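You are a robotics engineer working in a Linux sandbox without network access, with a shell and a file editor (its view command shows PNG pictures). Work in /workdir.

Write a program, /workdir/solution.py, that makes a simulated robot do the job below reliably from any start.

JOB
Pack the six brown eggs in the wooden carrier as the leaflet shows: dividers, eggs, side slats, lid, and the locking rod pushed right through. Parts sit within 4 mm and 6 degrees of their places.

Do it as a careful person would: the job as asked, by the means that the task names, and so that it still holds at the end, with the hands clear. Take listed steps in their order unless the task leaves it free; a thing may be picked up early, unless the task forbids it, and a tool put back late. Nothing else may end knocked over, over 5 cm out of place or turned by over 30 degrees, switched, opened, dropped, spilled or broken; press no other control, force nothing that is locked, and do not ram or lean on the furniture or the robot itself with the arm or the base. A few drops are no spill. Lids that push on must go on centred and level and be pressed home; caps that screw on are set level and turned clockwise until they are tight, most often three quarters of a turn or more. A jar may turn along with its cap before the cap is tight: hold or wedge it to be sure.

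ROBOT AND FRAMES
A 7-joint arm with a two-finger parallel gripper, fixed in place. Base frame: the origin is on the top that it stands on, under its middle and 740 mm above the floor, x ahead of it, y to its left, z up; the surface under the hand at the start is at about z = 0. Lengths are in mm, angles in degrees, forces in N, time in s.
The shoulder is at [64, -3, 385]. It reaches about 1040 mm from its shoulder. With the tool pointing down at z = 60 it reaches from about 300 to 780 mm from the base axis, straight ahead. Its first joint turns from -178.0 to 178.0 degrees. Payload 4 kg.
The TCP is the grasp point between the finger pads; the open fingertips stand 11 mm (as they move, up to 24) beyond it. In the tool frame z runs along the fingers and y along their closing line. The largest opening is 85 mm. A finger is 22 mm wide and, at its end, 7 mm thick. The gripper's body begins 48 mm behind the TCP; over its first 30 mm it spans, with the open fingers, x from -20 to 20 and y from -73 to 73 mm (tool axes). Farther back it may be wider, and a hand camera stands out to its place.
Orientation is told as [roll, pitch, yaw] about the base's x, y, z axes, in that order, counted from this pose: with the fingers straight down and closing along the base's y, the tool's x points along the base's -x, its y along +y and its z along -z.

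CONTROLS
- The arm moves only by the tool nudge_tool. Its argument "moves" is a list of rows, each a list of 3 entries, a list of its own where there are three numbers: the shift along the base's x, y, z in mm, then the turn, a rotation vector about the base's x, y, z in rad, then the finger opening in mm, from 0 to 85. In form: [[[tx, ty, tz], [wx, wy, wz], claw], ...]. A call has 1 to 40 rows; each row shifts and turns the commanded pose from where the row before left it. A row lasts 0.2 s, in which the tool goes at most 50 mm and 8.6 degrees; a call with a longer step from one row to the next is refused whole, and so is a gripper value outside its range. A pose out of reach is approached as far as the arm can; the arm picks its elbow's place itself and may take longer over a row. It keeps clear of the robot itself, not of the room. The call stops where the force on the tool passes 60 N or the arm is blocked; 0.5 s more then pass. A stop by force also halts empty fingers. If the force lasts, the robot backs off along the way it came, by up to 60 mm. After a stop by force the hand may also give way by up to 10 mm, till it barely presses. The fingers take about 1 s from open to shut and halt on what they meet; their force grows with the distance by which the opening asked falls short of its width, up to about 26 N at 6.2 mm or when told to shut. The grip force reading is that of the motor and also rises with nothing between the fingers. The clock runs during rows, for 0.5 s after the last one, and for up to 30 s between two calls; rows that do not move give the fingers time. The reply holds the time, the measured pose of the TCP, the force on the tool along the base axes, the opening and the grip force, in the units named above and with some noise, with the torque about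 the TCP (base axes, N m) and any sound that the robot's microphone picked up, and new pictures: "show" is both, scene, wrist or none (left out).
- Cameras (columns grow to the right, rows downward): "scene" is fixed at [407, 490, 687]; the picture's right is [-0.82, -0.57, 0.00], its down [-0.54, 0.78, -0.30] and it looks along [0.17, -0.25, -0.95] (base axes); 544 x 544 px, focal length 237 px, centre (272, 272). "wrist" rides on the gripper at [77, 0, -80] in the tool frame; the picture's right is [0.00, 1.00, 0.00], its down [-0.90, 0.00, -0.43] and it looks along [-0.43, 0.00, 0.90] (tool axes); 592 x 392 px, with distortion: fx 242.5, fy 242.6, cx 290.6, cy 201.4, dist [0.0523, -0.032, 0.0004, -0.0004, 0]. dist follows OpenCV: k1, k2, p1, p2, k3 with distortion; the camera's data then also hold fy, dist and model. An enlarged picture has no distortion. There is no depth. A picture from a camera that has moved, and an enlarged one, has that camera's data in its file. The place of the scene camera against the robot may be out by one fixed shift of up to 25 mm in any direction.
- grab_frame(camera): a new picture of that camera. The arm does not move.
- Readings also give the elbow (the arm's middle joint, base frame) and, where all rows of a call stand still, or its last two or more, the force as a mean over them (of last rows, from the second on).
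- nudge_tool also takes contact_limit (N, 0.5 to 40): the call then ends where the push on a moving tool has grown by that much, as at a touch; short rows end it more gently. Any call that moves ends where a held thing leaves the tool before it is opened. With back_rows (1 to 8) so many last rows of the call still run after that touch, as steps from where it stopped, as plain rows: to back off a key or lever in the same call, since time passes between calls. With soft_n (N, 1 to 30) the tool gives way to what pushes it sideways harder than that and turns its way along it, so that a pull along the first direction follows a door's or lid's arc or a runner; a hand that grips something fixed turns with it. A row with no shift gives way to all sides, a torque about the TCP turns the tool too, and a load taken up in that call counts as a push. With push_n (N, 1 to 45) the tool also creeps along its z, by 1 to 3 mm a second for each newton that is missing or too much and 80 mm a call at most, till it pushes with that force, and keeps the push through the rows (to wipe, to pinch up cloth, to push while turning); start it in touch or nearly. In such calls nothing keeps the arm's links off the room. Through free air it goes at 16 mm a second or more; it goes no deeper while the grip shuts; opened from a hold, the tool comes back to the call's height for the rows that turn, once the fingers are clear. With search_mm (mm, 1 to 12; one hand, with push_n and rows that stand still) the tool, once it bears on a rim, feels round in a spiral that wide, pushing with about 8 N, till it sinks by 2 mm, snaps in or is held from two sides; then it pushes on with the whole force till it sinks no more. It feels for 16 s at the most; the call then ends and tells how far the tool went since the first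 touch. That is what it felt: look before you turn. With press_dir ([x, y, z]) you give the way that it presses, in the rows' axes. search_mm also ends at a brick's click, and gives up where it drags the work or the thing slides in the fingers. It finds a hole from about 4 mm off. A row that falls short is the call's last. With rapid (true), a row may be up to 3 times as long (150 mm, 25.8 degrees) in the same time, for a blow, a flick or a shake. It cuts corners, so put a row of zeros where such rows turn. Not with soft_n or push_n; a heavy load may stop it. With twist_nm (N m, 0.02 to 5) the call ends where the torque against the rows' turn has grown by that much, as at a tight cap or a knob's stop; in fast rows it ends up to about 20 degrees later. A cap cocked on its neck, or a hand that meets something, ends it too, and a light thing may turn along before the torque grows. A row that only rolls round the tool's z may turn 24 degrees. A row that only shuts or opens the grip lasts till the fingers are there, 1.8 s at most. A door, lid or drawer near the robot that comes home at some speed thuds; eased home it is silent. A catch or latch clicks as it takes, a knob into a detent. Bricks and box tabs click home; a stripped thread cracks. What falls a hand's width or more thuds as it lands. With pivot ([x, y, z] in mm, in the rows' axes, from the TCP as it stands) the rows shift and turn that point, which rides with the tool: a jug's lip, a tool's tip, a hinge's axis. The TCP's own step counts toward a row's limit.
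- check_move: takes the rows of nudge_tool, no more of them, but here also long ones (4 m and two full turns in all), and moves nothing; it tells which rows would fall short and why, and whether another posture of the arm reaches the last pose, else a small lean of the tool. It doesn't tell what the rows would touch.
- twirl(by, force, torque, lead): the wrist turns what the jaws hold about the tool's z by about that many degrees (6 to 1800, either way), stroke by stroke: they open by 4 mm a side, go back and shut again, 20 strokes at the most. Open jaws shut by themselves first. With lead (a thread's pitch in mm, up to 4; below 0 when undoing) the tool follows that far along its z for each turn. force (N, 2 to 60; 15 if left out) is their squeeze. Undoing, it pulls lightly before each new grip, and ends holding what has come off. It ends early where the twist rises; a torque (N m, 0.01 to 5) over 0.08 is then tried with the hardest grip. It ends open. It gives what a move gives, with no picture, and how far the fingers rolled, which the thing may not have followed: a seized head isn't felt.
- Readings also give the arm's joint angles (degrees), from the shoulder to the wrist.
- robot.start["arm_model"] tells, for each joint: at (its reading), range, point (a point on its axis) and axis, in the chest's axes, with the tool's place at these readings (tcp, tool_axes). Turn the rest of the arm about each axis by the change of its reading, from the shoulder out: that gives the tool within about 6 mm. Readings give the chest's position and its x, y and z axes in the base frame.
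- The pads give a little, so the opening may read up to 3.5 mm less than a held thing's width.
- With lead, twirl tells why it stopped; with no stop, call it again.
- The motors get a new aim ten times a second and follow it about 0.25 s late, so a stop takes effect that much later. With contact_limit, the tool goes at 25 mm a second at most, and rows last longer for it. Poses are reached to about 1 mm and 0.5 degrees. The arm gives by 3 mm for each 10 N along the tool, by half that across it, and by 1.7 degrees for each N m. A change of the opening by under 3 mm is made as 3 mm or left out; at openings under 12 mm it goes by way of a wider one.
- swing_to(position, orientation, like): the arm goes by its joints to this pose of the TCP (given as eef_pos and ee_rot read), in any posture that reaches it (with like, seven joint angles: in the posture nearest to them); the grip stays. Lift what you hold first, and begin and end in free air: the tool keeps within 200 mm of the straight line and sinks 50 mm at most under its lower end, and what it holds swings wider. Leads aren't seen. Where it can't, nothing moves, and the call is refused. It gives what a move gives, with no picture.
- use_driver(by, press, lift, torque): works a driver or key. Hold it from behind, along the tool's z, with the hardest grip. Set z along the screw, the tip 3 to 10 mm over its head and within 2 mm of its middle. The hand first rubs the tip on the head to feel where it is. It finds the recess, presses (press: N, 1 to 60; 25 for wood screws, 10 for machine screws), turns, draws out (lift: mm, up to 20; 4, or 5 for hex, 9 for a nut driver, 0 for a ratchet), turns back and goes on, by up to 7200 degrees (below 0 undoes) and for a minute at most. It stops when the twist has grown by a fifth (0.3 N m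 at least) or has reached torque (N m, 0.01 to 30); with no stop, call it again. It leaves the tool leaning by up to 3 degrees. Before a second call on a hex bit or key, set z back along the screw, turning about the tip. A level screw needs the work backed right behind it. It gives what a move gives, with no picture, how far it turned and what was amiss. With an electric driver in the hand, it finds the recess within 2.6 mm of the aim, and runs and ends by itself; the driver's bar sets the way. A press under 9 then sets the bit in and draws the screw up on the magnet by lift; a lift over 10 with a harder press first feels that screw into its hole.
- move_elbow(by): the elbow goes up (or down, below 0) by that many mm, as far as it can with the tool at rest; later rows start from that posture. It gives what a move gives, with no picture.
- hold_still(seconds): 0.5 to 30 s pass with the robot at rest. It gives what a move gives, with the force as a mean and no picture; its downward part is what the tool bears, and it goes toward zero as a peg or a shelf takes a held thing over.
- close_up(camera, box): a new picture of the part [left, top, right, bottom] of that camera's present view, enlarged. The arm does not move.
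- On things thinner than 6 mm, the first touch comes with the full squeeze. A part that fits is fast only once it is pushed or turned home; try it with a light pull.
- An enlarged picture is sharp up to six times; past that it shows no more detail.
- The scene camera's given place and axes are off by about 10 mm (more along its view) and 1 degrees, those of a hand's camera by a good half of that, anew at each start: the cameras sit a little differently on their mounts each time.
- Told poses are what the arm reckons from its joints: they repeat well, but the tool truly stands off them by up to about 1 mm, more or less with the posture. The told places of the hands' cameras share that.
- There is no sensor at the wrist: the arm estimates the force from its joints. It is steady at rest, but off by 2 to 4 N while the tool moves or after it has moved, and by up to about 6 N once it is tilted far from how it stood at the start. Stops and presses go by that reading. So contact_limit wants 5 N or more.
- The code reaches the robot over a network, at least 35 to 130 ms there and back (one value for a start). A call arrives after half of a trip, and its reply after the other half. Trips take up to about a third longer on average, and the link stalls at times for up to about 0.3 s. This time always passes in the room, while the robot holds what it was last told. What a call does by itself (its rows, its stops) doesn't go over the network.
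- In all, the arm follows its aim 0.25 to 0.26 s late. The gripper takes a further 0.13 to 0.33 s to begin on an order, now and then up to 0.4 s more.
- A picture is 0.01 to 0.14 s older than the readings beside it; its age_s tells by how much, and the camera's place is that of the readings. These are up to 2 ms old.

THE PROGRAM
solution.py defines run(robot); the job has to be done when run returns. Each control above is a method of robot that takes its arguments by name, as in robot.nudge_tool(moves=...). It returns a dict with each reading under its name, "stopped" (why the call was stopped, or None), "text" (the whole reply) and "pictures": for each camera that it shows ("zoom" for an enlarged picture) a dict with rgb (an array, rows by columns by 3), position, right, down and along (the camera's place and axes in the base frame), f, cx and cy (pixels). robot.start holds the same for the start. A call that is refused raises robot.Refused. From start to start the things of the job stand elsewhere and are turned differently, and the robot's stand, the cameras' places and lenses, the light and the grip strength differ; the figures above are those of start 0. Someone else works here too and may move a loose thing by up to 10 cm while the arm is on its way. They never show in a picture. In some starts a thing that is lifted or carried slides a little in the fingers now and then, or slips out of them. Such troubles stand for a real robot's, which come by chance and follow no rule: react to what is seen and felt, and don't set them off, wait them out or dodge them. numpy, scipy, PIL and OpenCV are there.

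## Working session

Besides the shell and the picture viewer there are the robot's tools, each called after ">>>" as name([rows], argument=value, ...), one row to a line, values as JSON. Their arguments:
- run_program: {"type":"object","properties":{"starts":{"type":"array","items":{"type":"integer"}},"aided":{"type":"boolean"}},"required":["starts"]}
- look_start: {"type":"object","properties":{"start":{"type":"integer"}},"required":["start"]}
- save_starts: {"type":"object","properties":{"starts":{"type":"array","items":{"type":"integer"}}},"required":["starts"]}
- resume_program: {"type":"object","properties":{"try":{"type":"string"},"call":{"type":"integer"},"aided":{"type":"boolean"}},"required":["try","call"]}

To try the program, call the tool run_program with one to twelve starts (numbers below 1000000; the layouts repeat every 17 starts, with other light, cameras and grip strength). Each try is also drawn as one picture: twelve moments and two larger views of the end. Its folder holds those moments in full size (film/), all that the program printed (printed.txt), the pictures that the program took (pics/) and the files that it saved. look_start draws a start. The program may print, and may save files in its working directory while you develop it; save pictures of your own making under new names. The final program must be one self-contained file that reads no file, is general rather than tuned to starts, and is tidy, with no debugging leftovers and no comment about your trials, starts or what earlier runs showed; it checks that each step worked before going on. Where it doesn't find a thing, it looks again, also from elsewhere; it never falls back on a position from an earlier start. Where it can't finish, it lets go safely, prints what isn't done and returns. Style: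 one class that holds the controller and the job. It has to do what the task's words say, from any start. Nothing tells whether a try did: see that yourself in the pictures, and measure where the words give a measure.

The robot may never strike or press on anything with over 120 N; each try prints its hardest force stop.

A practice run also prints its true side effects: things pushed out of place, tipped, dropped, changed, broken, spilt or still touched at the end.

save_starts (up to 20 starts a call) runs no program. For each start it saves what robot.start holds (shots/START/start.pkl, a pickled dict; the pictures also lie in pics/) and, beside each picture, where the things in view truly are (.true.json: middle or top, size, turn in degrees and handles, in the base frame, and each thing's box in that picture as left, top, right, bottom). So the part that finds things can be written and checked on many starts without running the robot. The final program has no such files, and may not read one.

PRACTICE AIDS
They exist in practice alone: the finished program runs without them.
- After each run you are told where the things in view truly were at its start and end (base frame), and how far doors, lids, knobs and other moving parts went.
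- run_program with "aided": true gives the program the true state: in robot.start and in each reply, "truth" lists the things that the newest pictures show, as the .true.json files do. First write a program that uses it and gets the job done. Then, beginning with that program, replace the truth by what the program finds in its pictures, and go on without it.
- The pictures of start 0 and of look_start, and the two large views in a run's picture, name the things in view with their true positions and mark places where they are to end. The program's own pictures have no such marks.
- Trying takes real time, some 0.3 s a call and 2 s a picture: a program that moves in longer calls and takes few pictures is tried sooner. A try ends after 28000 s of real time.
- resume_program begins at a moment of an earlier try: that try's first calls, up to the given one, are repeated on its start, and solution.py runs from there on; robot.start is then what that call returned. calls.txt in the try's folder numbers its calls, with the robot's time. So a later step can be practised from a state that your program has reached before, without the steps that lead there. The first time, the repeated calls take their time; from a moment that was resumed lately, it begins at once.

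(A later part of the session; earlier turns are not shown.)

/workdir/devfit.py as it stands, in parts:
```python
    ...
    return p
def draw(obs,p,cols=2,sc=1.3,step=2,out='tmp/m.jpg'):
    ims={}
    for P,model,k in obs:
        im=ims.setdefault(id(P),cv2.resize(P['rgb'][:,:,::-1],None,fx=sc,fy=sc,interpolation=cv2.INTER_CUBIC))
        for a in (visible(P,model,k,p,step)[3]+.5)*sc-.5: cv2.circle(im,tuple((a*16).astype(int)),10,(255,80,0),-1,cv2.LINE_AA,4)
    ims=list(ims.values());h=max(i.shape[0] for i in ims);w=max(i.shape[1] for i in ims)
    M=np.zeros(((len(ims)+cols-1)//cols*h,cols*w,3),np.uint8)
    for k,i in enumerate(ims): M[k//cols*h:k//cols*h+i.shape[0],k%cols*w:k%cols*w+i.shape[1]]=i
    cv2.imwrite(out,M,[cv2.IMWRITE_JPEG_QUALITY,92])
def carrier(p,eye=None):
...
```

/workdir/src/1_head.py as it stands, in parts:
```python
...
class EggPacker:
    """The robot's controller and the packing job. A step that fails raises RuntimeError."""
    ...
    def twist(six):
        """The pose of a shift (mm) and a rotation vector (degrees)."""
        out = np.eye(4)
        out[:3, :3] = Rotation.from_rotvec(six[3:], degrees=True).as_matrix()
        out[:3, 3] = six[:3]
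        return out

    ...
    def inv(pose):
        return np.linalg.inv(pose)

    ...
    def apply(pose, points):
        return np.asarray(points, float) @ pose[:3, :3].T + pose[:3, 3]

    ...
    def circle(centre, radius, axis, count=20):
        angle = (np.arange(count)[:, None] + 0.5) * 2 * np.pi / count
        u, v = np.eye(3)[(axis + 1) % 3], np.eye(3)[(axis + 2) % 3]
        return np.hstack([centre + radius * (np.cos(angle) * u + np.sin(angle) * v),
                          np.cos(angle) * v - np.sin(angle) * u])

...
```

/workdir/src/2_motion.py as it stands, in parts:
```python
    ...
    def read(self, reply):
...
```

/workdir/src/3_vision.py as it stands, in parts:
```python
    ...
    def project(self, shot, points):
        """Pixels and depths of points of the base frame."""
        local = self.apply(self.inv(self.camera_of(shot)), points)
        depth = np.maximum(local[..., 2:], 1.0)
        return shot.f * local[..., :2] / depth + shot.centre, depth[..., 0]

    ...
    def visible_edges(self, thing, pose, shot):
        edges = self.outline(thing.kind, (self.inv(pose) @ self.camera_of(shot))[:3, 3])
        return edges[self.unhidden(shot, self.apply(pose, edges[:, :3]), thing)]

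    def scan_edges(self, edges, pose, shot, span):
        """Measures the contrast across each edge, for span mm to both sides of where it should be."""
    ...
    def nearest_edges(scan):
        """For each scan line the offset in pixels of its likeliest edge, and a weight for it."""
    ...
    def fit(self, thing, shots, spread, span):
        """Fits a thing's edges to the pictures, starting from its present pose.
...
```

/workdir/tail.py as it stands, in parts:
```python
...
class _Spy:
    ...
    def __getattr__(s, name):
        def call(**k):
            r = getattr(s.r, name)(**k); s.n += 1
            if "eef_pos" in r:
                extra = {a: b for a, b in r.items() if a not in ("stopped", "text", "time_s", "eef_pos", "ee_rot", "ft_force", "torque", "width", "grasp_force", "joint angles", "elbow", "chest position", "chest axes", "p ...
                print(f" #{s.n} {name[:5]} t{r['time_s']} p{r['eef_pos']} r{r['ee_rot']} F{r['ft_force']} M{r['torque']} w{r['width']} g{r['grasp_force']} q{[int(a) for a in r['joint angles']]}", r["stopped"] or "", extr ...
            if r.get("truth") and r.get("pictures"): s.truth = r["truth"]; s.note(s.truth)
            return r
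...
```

```bash
cd /workdir; grep -v '^ *$' runs/006_start3/printed.txt | grep -E 'RESULT|CAL|drop|ERROR|settle' | cut -c1-110; grep -v '^ *$' runs/006_start3/printed.txt | sed -n '11,48p' | sed 's/ q\[[^]]*\]//; s/  */ /g' | cut -c1-190
```

```text
CAL [ 5.72 -4.06  9.14  0.04  0.43 -0.13] [506.9   85.31  -0.07  51.77  -0.09   0.01]
  settle 1 [[-0.3, 0.1, -0.76]]
  settle 6 [[0.28, -0.23, 0.42], [0.28, -0.09, 0.51]]
RESULT long [-0.33 -0.18  2.07  0.13 -0.33 -0.2 ]
  settle 1 [[-0.12, -0.4, -0.42]]
  settle 5 [[0.23, -0.28, 0.01], [0.22, 0.15, 0.23]]
RESULT short [ 0.44  0.72  4.22 -0.38 -0.13  0.38]
  settle 2 [[-1.02, -0.18, -0.54]]
  settle 2 [[0.17, -0.07, 0.16], [0.17, 0.19, -0.0]]
RESULT short [ 0.4  -0.17  4.86 -0.35 -0.05 -0.29]
  settle 2 [[0.25, -0.16, -0.31]]
  settle 1 [[-0.31, -0.01, -0.57]]
drop 7.4464547320703005
RESULT egg [-1.8  -0.94 -3.   -0.16 -2.66  6.33]
  settle 3 [[-0.36, -0.19, -0.47]]
  settle 2 [[-0.25, 0.14, -0.53]]
drop 15.284118740090761
RESULT egg [-0.77 -1.5  -2.21 -0.98 -7.79 13.98]
  settle 1 [[-0.7, -0.45, -0.52]]
  settle 3 [[0.2, 0.36, -0.12]]
drop 10.871766387274839
RESULT egg [-0.52 -0.61 -3.45  0.2   5.99  4.21]
  settle 3 [[-0.47, 0.33, -0.47]]
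  settle 2 [[-0.25, 0.43, -0.38]]
drop 13.082157319387932
RESULT egg [ 0.13 -1.74 -2.77  0.44  5.16  9.95]
  settle 2 [[-0.64, -0.47, 0.03]]
  settle 2 [[-0.55, -0.09, -0.82]]
drop 10.254644912670457
RESULT egg [ 1.58 -0.37 -2.33  0.01  0.67  1.82]
  settle 2 [[-0.02, -0.37, -0.07]]
  settle 3 [[-0.44, 0.13, -0.17]]
drop 11.411748796074107
RESULT egg [-0.17 -0.48 -3.4   0.02  6.18  0.44]
  settle 2 [[-0.33, -0.17, -0.42]]
  settle 4 [[0.3, -0.24, -0.04], [0.3, 0.01, 0.06]]
RESULT slat [ 3.64 -1.09 16.93  2.42 -1.27 -1.47]
  settle 2 [[0.01, 0.38, -0.14]]
  settle 4 [[-0.23, 0.15, 0.51], [-0.23, -0.26, 0.04]]
RESULT slat [-1.82 -0.02 16.08  1.98  0.95  0.22]
  settle 2 [[-0.3, -0.34, 0.32]]
  settle 4 [[0.29, 0.13, -0.43], [-0.34, 0.13, 0.23]]
RESULT lid [ 0.11 -0.39 31.69 -0.04  0.31  0.05]
  settle 1 [[-0.17, 0.21, 0.51]]
  settle 3 [[-0.35, 0.23, 0.14], [-0.35, 0.09, 0.17]]
RESULT rod [ 1.17  1.31  1.01 -1.87 -1.09  0.12]
  settle 3 [[0.01, -0.34, 0.3]]
ERROR Traceback (most recent call last):
CAL [ 5.72 -4.06 9.14 0.04 0.43 -0.13] [506.9 85.31 -0.07 51.77 -0.09 0.01]
FIND long
 #15 nudge t40.8 p[361.6, -125.0, 157.4] r[0.1, 10.0, -148.0] F[-1.2, 0.0, 0.9] M[-0.11, -0.31, 0.13] w85.1 g0.1 {"joints allow a turn about the tool's z of": [310.0, -190.0]}
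 fit long [5] sup 0.64 d[ 0.1 -1.72 -0.28 0.29 -0. 0.01] -> [ 379. -116.41 9.72 32.29 -0. 0.01] 
 #17 nudge t43.6 p[377.0, -117.7, 105.6] r[-0.2, 12.0, -147.6] F[-0.1, -0.9, -0.7] M[0.13, -0.09, 0.15] w24.3 g0.0 {"joints allow a turn about the tool's z of": [320.0, -190.0]}
 fit long [6] sup 0.58 d[ 0.14 -0.04 0.37 -0.07 0.06 0.08] -> [ 379.14 -116.37 10.09 32.23 0.06 0.08] 
 #19 nudge t45.3 p[376.9, -117.8, 80.7] r[-0.2, 12.0, -147.5] F[-1.4, 0.8, 0.3] M[0.03, -0.34, 0.04] w24.3 g0.0 {"joints allow a turn about the tool's z of": [320.0, -200.0]}
 #20 nudge t46.5 p[377.2, -117.6, 67.9] r[-0.2, 12.0, -147.6] F[0.4, -0.3, 1.2] M[0.05, -0.04, 0.28] w24.3 g0.1 {"joints allow a turn about the tool's z of": [320.0, -190.0]}
 settle 1 [[-0.3, 0.1, -0.76]]
 #21 nudge t48.2 p[377.0, -117.7, 45.7] r[-0.2, 12.0, -147.6] F[-2.6, -1.1, 0.8] M[0.22, -0.34, 0.15] w24.3 g0.0 {"joints allow a turn about the tool's z of": [330.0, -190.0]}
 #22 nudge t50.0 p[376.7, -117.4, 45.7] r[-0.2, 12.0, -148.0] F[-3.0, -0.3, 0.1] M[0.12, -0.39, 0.11] w3.8 g31.5 {'mean force': [-2.76, -0.69, 0.28], "joints allow a turn about the tool's z 
 #23 nudge t52.0 p[377.3, -117.8, 86.4] r[-0.1, 12.0, -148.1] F[-1.5, -2.0, -1.5] M[0.31, -0.34, -0.13] w3.8 g31.3 {"joints allow a turn about the tool's z of": [360.0, -280.0]}
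 TRUTH long divider [379.0, -116.0, 65.0] 32.0 1
 TRUTH side slat [357.0, -82.0, 26.0] 32.0 0
 TRUTH side slat [336.0, -48.0, 26.0] 32.0 0
 TRUTH slotted board [379.0, -116.0, 9.0] 32.0 0
 fit long [7] sup 0.68 d[ 0.05 -0.43 -0.05 -0.29 0.01 0.03] -> [ 380.04 -117.16 50.74 31.82 0.06 0.02] hand [ -4.81 -0.97 -35.43 -0.1 12.06 -0.1 ]
 #25 nudge t57.6 p[504.2, 83.4, 130.0] r[-0.3, 12.2, -128.4] F[-0.6, -0.9, 2.0] M[0.09, -0.25, 0.21] w3.8 g31.2 {"joints allow a turn about the tool's z of": [290.0, -190.0]}
 TRUTH long divider [506.0, 86.0, 108.0] 52.0 1
 fit carrier [8, 9] sup 0.86 d[-0.17 0.07 -0.64 -0.06 0.25 -0.07] -> [506.73 85.23 -0.71 51.71 0.16 -0.06] 
 fit long [8, 9] sup 0.76 d[-0.01 0.47 0.01 -0.29 -0. -0.03] -> [506.18 85.38 94.36 51.27 -0.14 0.18] hand [ -4.82 -0.51 -35.42 -0.41 12.06 -0.2 ]
 #28 nudge t59.3 p[504.2, 83.1, 79.3] r[0.0, 11.8, -127.8] F[-1.0, -1.2, -0.1] M[0.22, -0.28, 0.13] w3.8 g31.4 {"joints allow a turn about the tool's z of": [290.0, -190.0]}
 TRUTH egg carrier [506.0, 85.0, 64.0] 52.0 0
 TRUTH long divider [506.0, 85.0, 58.0] 52.0 0
 fit carrier [10, 11] sup 0.84 d[-0.47 -0.17 -0.55 -0.02 0.04 0.05] -> [506.57 84.75 -1.26 51.69 0.2 -0.01] 
 fit long [10, 11] sup 0.73 d[-0.26 -0.35 -0.05 -0.06 0. -0.03] -> [506.26 84.36 43.6 51.74 0.26 -0.15] hand [ -5.09 -0.86 -35.41 -0.47 12.06 -0.24]
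 #31 nudge t60.6 p[503.8, 83.1, 76.4] r[0.1, 11.9, -127.8] F[-1.2, -0.5, -0.3] M[0.06, -0.26, 0.25] w3.8 g31.0 {"joints allow a turn about the tool's z of": [290.0, -190.0]}
 #32 nudge t61.8 p[504.6, 83.3, 76.5] r[0.0, 11.8, -127.8] F[-1.7, 0.0, -0.3] M[-0.02, -0.3, 0.07] w3.8 g31.8 {"joints allow a turn about the tool's z of": [290.0, -190.0]}
 #33 nudge t63.0 p[504.2, 83.0, 76.2] r[0.0, 11.8, -127.8] F[-2.5, 0.1, -0.2] M[-0.09, -0.52, -0.07] w3.8 g31.3 {"joints allow a turn about the tool's z of": [290.0, -190.0]}
 #34 nudge t64.2 p[504.2, 83.6, 76.0] r[0.0, 11.8, -127.8] F[-2.2, -0.5, -0.3] M[0.22, -0.42, -0.1] w3.8 g31.9 {"joints allow a turn about the tool's z of": [290.0, -190.0]}
 #35 nudge t65.5 p[504.6, 82.9, 75.9] r[0.0, 11.8, -127.8] F[-2.8, -0.5, 0.0] M[0.03, -0.41, 0.0] w3.8 g31.5 {"joints allow a turn about the tool's z of": [290.0, -190.0]}
 #36 nudge t66.7 p[504.8, 83.6, 77.0] r[0.0, 11.9, -127.8] F[-1.5, -0.3, -1.0] M[0.27, -0.27, 0.14] w3.8 g31.3 {"joints allow a turn about the tool's z of": [290.0, -190.0]}
 settle 6 [[0.28, -0.23, 0.42], [0.28, -0.09, 0.51]]
 #37 nudge t67.7 p[504.9, 83.5, 73.3] r[0.0, 11.8, -127.8] F[-1.1, -1.0, 0.0] M[0.14, -0.36, 0.19] w3.8 g31.7 {"joints allow a turn about the tool's z of": [290.0, -190.0]}
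 #38 nudge t68.7 p[504.5, 83.5, 71.2] r[0.0, 11.8, -127.8] F[-0.8, -1.5, -0.2] M[0.16, -0.28, 0.28] w3.8 g31.1 {"joints allow a turn about the tool's z of": [290.0, -190.0]}
 #39 nudge t69.7 p[504.6, 83.5, 68.1] r[0.0, 11.8, -127.8] F[-0.6, -1.2, 0.5] M[0.07, -0.2, 0.23] w3.8 g31.2 {"joints allow a turn about the tool's z of": [290.0, -190.0]}
 #40 nudge t70.9 p[504.8, 83.5, 61.9] r[0.0, 11.8, -127.8] F[-0.3, -1.8, 0.7] M[0.3, -0.09, 0.14] w3.8 g31.1 {"joints allow a turn about the tool's z of": [290.0, -190.0]}
 #41 nudge t72.5 p[504.5, 83.7, 48.5] r[0.0, 11.8, -127.8] F[-0.7, -1.3, 0.2] M[0.24, -0.18, 0.2] w3.8 g31.4 {"joints allow a turn about the tool's z of": [290.0, -200.0]}
```

```bash
cd /workdir && python3 - <<'E'
s=open('tail.py').read()
s=s.replace('"pictures", "truth")}','"pictures", "truth", "mean force") and "joints allow" not in a}')
open('tail.py','w').write(s)
E
cat > lg.sh <<'E'
#!/bin/bash
grep -v '^ *$' runs/$1*/printed.txt | sed 's/ q\[[^]]*\]//; s/{.*joints allow.*//; s/  */ /g; s/, /,/g; s/nudge //' | cut -c1-200
E
chmod +x lg.sh; ./lg.sh 006 | grep -A45 -m1 'FIND slat' | grep -v '^ #' | cut -c1-170 | tail -12;  ./lg.sh 006 | grep -B14 -m1 'RESULT slat' | grep '^ #'; ./lg.sh 006 | grep -E 'TRUTH (brown|short)' | awk '{print $2,$4,$6}' | grep -E ',(2[0-9]|3[0-9])\.0\]' | tr '\n' ';'
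cat > show.py <<'E'
import sys,glob,pickle,cv2,numpy as np
# usage: show.py runprefix cols scale ids...   (id with trailing n = no overlay)
d=glob.glob(f'runs/{sys.argv[1]}*')[0];S=pickle.load(open(d+'/shots.pkl','rb'));F=sorted(glob.glob(d+'/pics/*_zoom.png'),key=lambda f:int(f.split('/')[-1].split('_')[0]))[-len(S):]
cols=int(sys.argv[2]);sc=float(sys.argv[3]);ims=[]
for a in sys.argv[4:]:
    i=int(a.rstrip('n'));s=S[i];im=cv2.resize(cv2.imread(F[i]),None,fx=sc,fy=sc,interpolation=cv2.INTER_CUBIC if sc>1 else cv2.INTER_AREA)
    for k,T,E in ([] if a.endswith('n') else s['fits']):
        M=np.linalg.inv(s['told']@s['fix'][s['camera']])@T;v=E[:,:3]@M[:3,:3].T+M[:3,3]
        for u in (s['f']*v[:,:2]/v[:,2:]+s['centre']+.5)*sc-.5: cv2.circle(im,tuple((u*16).astype(int)),12,(255,80,0) if k=='carrier' else (255,0,255),-1,cv2.LINE_AA,4)
    cv2.putText(im,a,(4,16),0,.5,(255,255,0),1);ims.append(im)
h=max(i.shape[0] for i in ims);w=max(i.shape[1] for i in ims)
M=np.zeros(((len(ims)+cols-1)//cols*h,cols*w,3),np.uint8)
for k,i in enumerate(ims): M[k//cols*h:k//cols*h+i.shape[0],k%cols*w:k%cols*w+i.shape[1]]=i
cv2.imwrite('tmp/m.jpg',M,[cv2.IMWRITE_JPEG_QUALITY,92])
E
ls runs/006_start3/pics | grep -c zoom.png; ./lg.sh 006 | grep -B1 'RESULT egg' | grep fit | cut -c1-20
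```

```text
 fit carrier [72,73] sup 0.69 d[ 0.18 0.1 0.51 -0.01 0.1 0.05] -> [507.07 84.53 -1.93 51.6 0.31 -0.02] 
 fit slat [72,73] sup 0.97 d[ 0.31 0.24 0. -0.02 0. 0.06] -> [459.68 121.8 73.64 51.83 0.38 0.13] hand [ -2.46 -0.77 -38.58 -0.25 9.89 0.19]
 settle 4 [[0.3,-0.24,-0.04],[0.3,0.01,0.06]]
 TRUTH egg carrier [507.0,85.0,64.0] 52.0 0
 TRUTH side slat [460.0,122.0,72.0] 52.0 11
 TRUTH brown egg [521.0,149.0,35.0] 81.0 9
 fit carrier [74,75] sup 0.71 d[-0.19 -0.16 0.11 0.1 -0.03 0.08] -> [507.08 84.29 -1.82 51.7 0.28 0.06] 
 fit slat [74,75] sup 0.51 d[ 0.89 -0.28 0.07 0.32 -0. 0. ] -> [461.68 121.9 55.16 52.02 -0.12 -0.06] hand [ -1.57 -1.06 -38.66 0.07 9.88 0.25]
 TRUTH side slat [461.0,122.0,72.0] 52.0 11
 fit carrier [76] sup 0.74 d[-0.17 0.16 1.34 0.1 -0.09 -0.13] -> [506.85 84.26 -0.48 51.8 0.2 -0.07] 
 fit slat [76] sup 0.86 d[ 2.2 0.15 2.2 2.2 -0.95 -1.47] -> [462.91 123.72 57.36 54.23 -1.07 -1.53] 
RESULT slat [ 3.64 -1.09 16.93 2.42 -1.27 -1.47]
 #259 t379.6 p[457.5,119.3,103.8] r[0.4,10.1,-128.0] F[-2.4,-2.2,3.0] M[0.42,-0.37,0.25] w4.8 g32.1 
 #260 t380.8 p[457.2,118.9,96.9] r[0.4,10.1,-128.0] F[-2.3,-2.1,4.2] M[0.32,-0.34,0.23] w4.8 g32.0 
 #261 t382.1 p[457.5,118.6,93.5] r[0.3,10.0,-128.0] F[-0.1,-1.2,2.3] M[0.17,-0.08,0.3] w4.8 g32.0 stopped in row 3: the force on the tool changed by as much as was asked; the commanded pose now lies o
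 #264 t384.0 p[457.2,119.1,93.4] r[0.3,9.6,-128.0] F[0.9,-0.7,0.8] M[0.05,0.21,0.2] w14.1 g0.1 
 #265 t385.8 p[456.8,119.3,133.9] r[0.4,9.6,-128.0] F[-1.8,-1.8,-0.9] M[0.32,-0.34,-0.06] w14.1 g0.1 
 #266 t389.2 p[474.6,42.7,207.5] r[-0.1,24.5,-128.1] F[-1.8,-1.6,0.2] M[0.37,-0.18,-0.03] w14.1 g0.1 
short [400.0,-150.0,24.0] 180;short [489.0,63.0,26.0] 180;short [525.0,109.0,26.0] 180;brown [494.0,21.0,35.0] 6;brown [449.0,57.0,34.0] 15;brown [530.0,68.0,35.0] 7;brown [530.0,68.0,35.0] 8;brown [485.0,103.0,35.0] 11;brown [566.0,114.0,35.0] 10;brown [493.0,20.0,34.0] 17;brown [531.0,67.0,35.0] 12;brown [566.0,113.0,35.0] 8;brown [449.0,57.0,34.0] 13;brown [486.0,103.0,35.0] 15;brown [520.0,149.0,35.0] 9;brown [521.0,149.0,35.0] 9;short [490.0,62.0,26.0] 180;short [526.0,108.0,26.0] 180;brown [494.0,19.0,34.0] 17;brown [532.0,67.0,35.0] 12;brown [567.0,112.0,35.0] 8;brown [450.0,56.0,34.0] 13;brown [487.0,102.0,35.0] 15;brown [521.0,149.0,35.0] 10;short [572.0,165.0,26.0] 180;short [610.0,209.0,26.0] 180;brown [572.0,122.0,34.0] 18;brown [614.0,167.0,35.0] 12;brown [652.0,210.0,35.0] 7;brown [531.0,162.0,34.0] 13;brown [571.0,206.0,34.0] 14;short [572.0,166.0,26.0] 180;98
 fit egg [41] sup 1.
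 fit egg [46] sup 1.
 fit egg [51] sup 1.
 fit egg [56] sup 1.
 fit egg [61] sup 0.
 fit egg [66] sup 0.
```

```bash
cd /workdir && ./lg.sh 006 | grep -B32 -m1 'RESULT egg' | cut -c1-175 | grep -v 'TRUTH [^b]' | tail -27; python3 show.py 006 3 0.9 72 73 75 38 40 41
```

```text
 fit egg [35,36] sup 0.73 d[-0.64 -0.67 -2.06 0. 0.01 0. ] -> [740.07 125.08 34.94 48. 0.01 0. ] 
 fit egg [35,36] sup 0.80 d[-1.09 -0.12 -1.35 -0. -0.01 0.01] -> [790.36 180.11 35.65 48. -0.01 0.01] 
 fit egg [35,36] sup 0.77 d[-0.61 -0.48 -0.31 -0. -0. 0. ] -> [840.95 235.22 36.69 48. -0. 0. ] 
 #125 t182.9 p[684.3,174.5,122.8] r[0.0,0.0,-164.0] F[-1.3,-0.3,-0.4] M[0.0,-0.21,0.12] w57.6 g0.1 
 fit egg [37] sup 0.54 d[ 0.51 0.11 -0.23 0. 0.02 -0. ] -> [684.75 175.79 35.97 48. 0.02 -0. ] 
 #127 t184.6 p[684.7,174.5,87.3] r[0.0,0.0,-164.0] F[-1.8,-0.8,0.7] M[0.03,-0.34,0.12] w57.6 g0.1 
 #128 t185.8 p[684.1,174.6,74.7] r[0.0,0.1,-164.0] F[-1.7,0.7,1.0] M[-0.24,-0.31,0.23] w57.6 g0.0 
 #129 t187.0 p[685.0,175.7,74.8] r[0.0,0.1,-164.0] F[-1.1,-0.1,1.1] M[-0.14,-0.23,0.01] w57.6 g0.0 
 settle 2 [[0.25,-0.16,-0.31]]
 #130 t188.7 p[684.1,175.0,52.4] r[0.0,0.1,-164.0] F[-0.6,-0.4,1.0] M[-0.08,-0.14,0.19] w57.6 g0.1 
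 #131 t190.5 p[684.0,175.1,52.6] r[0.0,0.1,-164.0] F[-1.0,0.2,1.0] M[-0.09,-0.12,0.1] w40.6 g17.1 
 #132 t192.3 p[684.4,174.9,72.4] r[0.0,0.1,-164.0] F[-0.5,-0.6,-1.0] M[-0.02,-0.19,-0.11] w40.6 g17.0 
 TRUTH brown egg [685.0,175.0,57.0] 47.0 2
 fit egg [38] sup 0.90 d[-2.3 -0.22 -2.53 -0. -0.09 0.31] -> [683.78 173.73 53.24 48. -0.07 0.3 ] hand [ -0.95 -0.95 -19.16 32. 0.02 0.36]
 #134 t197.3 p[493.1,22.2,107.3] r[-0.4,0.0,-128.3] F[-2.1,-0.7,-1.5] M[-0.12,-0.39,0.01] w40.6 g17.6 
 TRUTH brown egg [494.0,23.0,92.0] 83.0 2
 fit carrier [39,40] sup 0.88 d[ 0.3 -0.57 -0.16 -0.08 0.12 -0.25] -> [506.94 85.08 -1.18 51.71 -0.15 -0.05] 
 fit egg [39,40] sup 0.88 d[-0.23 0.37 0.1 0.02 -1.22 -1.37] -> [492.76 20.76 88.24 83.7 -1.41 -0.68] hand [ -1.34 -0.76 -19.05 32.01 -1.2 -1.02]
 #137 t199.2 p[493.7,23.0,70.1] r[0.0,0.1,-128.3] F[-0.3,0.0,0.1] M[-0.07,-0.01,0.09] w40.6 g17.5 
 settle 1 [[-0.31,-0.01,-0.57]]
 #138 t200.6 p[494.0,22.9,62.2] r[0.0,0.1,-128.3] F[-0.2,0.5,0.7] M[-0.11,-0.15,0.13] w40.6 g17.7 
drop 7.4464547320703005
 #139 t202.2 p[494.1,22.8,62.3] r[0.0,0.1,-128.3] F[-0.3,0.5,1.2] M[-0.11,-0.17,0.13] w48.6 g0.0 
 #140 t204.0 p[493.8,22.3,102.1] r[0.0,0.1,-128.3] F[-1.7,-1.3,-0.2] M[0.0,-0.18,-0.04] w48.6 g0.0 
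 TRUTH brown egg [494.0,21.0,35.0] 79.0 6
 fit egg [41] sup 1.00 d[-1.8 -0.94 -3. -0.16 -2.66 6.33] -> [493.3 19.76 31.4 51.56 -2.81 6.28] 
RESULT egg [-1.8 -0.94 -3. -0.16 -2.66 6.33]
```

View /workdir/tmp/m.jpg

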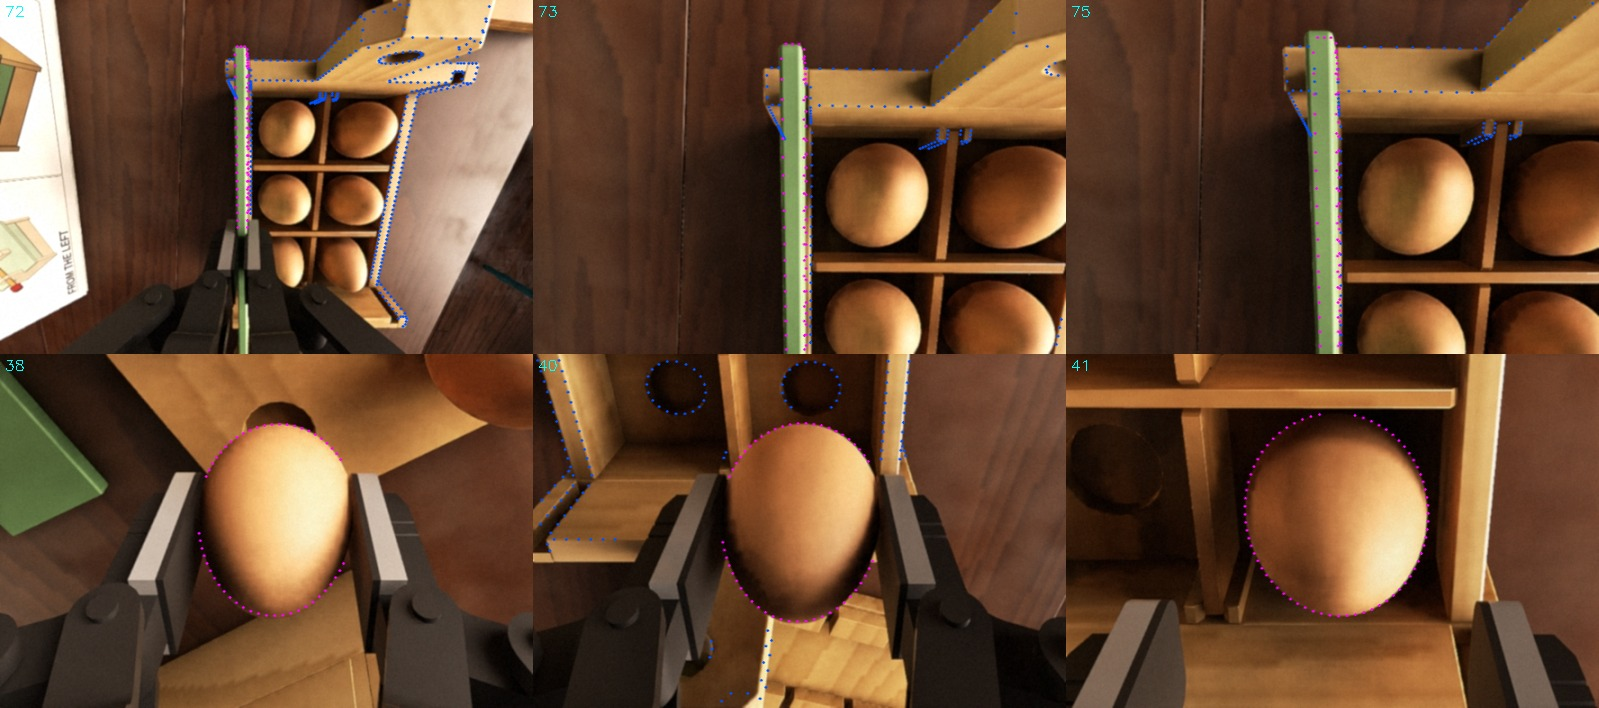

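```bash
cd /workdir
cat > off.py <<'E'
import pickle,time,numpy as np,glob,sys
from types import SimpleNamespace as NS
exec(''.join(open(f).read() for f in sorted(glob.glob('src/[0-9]*.py'))))
np.set_printoptions(suppress=True,precision=2,linewidth=200)
six=lambda T:np.array([*T[:3,3],*Rotation.from_matrix(T[:3,:3]).as_euler('ZYX',degrees=True)])
def load(run):
    d=glob.glob(f'runs/{run}*')[0];S=pickle.load(open(d+'/shots.pkl','rb'));F=sorted(glob.glob(d+'/pics/*_zoom.png'),key=lambda f:int(f.split('/')[-1].split('_')[0]))[-len(S):]
    S=[NS(**s) for s in S]
    for s,f in zip(S,F): s.rgb=cv2.imread(f)[:,:,::-1].copy();s.smooth={}
    e=EggPacker(NS(start=pickle.load(open('shots/3/start.pkl','rb'))));e.camera_fix=dict(S[-1].fix)
    return e,S
def setup(e,s):
    e.things=[NS(kind=k,pose=p) for k,p in s.things];e.carrier=next((t for t in e.things if t.kind=='carrier'),None)
E
cat > c1.py <<'E'
from off import *
e,S=load('006')
for gamma in(1,2.2):
  M=[]
  for s in S[:74]:
    f=[x for x in s.fits if x[0]=='carrier']
    if not f and s.id>4: continue
    setup(e,s if s.id>4 else S[5]);s=NS(**vars(s));s.smooth={};s.rgb=(255*(s.rgb/255.)**gamma).astype(np.float32)
    if s.id<5: e.things=[e.carrier]
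    if f: e.carrier.pose=f[-1][1]
    T,sup=e.fit(e.carrier,[s],(2,2,2,.5,.5,.5),2.5)
    E=e.visible_edges(e.carrier,T,s)
    if len(E)<150: continue
    sc=e.scan_edges(E,T,s,.7);o,w=e.nearest_edges(sc)
    g=s.rgb.sum(2);px=sc.pixels+o[:,None]*sc.normal;sam=lambda k:cv2.remap(g,(px+k*sc.normal).astype(np.float32)[None],None,1)[0]
    pol=(sam(-2)-sam(2))/(sam(-2)+sam(2)+1)
    M.append((s,sc,o,w,pol,e.carrier.pose))
  calls=sorted({m[0].tool.tobytes() for m in M});grp=lambda s:int(np.searchsorted([12,22,32,39,44,49,54,59,64,70],s.id,'right'))
  C0=M[0][5]
  def res(v,ex,MM,split=False):
    e.camera_fix['wrist']=e.twist(v[:6]);out=[]
    for s,sc,o,w,pol,_ in MM:
        g=v[13+3*grp(s):];T=C0@e.twist([g[0],g[1],v[6],v[7],v[8],g[2]])
        u=e.project(s,e.apply(T,sc.points))[0];u=(u-s.centre)*(1+v[9]/100*ex[0])+s.centre+v[10:12]*ex[1]
        out.append(w*(((u-sc.pixels)*sc.normal).sum(1)-o+v[12]*pol*ex[2])/np.hypot(.3,.15*sc.scale))
    return out if split else np.concatenate(out+[v*.01])
  for ex,MM in[((0,0,0),M[:5]),((0,0,1),M[:5]),((0,0,0),M),((0,0,1),M),((1,1,1),M)]:
    r=least_squares(res,np.r_[5,-4,9,np.zeros(43)],args=(ex,MM),loss='soft_l1',max_nfev=12);print(gamma,len(MM),ex,round(r.cost),r.x[:6],r.x[6:9],r.x[9:13],r.x[13:16])
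E
time python3 c1.py
```

```text
1 5 (0, 0, 0) 3949 [ 5.29 -3.89  9.3  -0.09  0.5   0.05] [-0.07 -0.03  0.04] [ 0. -0. -0.  0.] [ 0.02 -0.04 -0.01]
1 5 (0, 0, 1) 2629 [ 5.35 -3.85  8.93 -0.09  0.49  0.03] [-0.27 -0.05  0.03] [-0.    0.    0.    0.94] [ 0.03 -0.16  0.03]
1 30 (0, 0, 0) 12831 [ 5.25 -3.36  8.35 -0.    0.52  0.03] [-0.13  0.    0.06] [-0.  0.  0.  0.] [-0.14  0.06  0.03]
1 30 (0, 0, 1) 10181 [ 5.31 -3.43  8.49 -0.01  0.51  0.03] [-0.4   0.01  0.07] [ 0.   -0.    0.    0.76] [-0.11 -0.05  0.05]
1 30 (1, 1, 1) 9878 [ 5.41 -3.37  8.01  0.01  0.55  0.02] [-0.34  0.02  0.06] [ 0.29  0.52 -0.08  0.73] [-0.12 -0.03  0.06]
2.2 5 (0, 0, 0) 3212 [ 5.18 -3.71  9.01 -0.06  0.52 -0.02] [-0.08 -0.11  0.03] [ 0.  0.  0. -0.] [ 0.05 -0.19  0.08]
2.2 5 (0, 0, 1) 2686 [ 5.25 -3.77  8.82 -0.08  0.51 -0.02] [-0.22 -0.08  0.02] [0.   0.   0.   0.42] [ 0.05 -0.21  0.08]
2.2 30 (0, 0, 0) 11168 [ 5.23 -3.36  8.28 -0.01  0.52 -0.  ] [-0.14 -0.    0.06] [-0.  0. -0.  0.] [-0.13 -0.03  0.08]
2.2 30 (0, 0, 1) 10330 [ 5.25 -3.41  8.38 -0.01  0.52 -0.01] [-0.3   0.01  0.07] [-0.    0.   -0.    0.31] [-0.11 -0.08  0.09]
2.2 30 (1, 1, 1) 10106 [ 5.34 -3.35  7.96  0.    0.56 -0.01] [-0.25  0.01  0.07] [ 0.26  0.44 -0.02  0.3 ] [-0.13 -0.06  0.09]
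real	0m17.312s
user	0m30.162s
sys	0m0.627s
```

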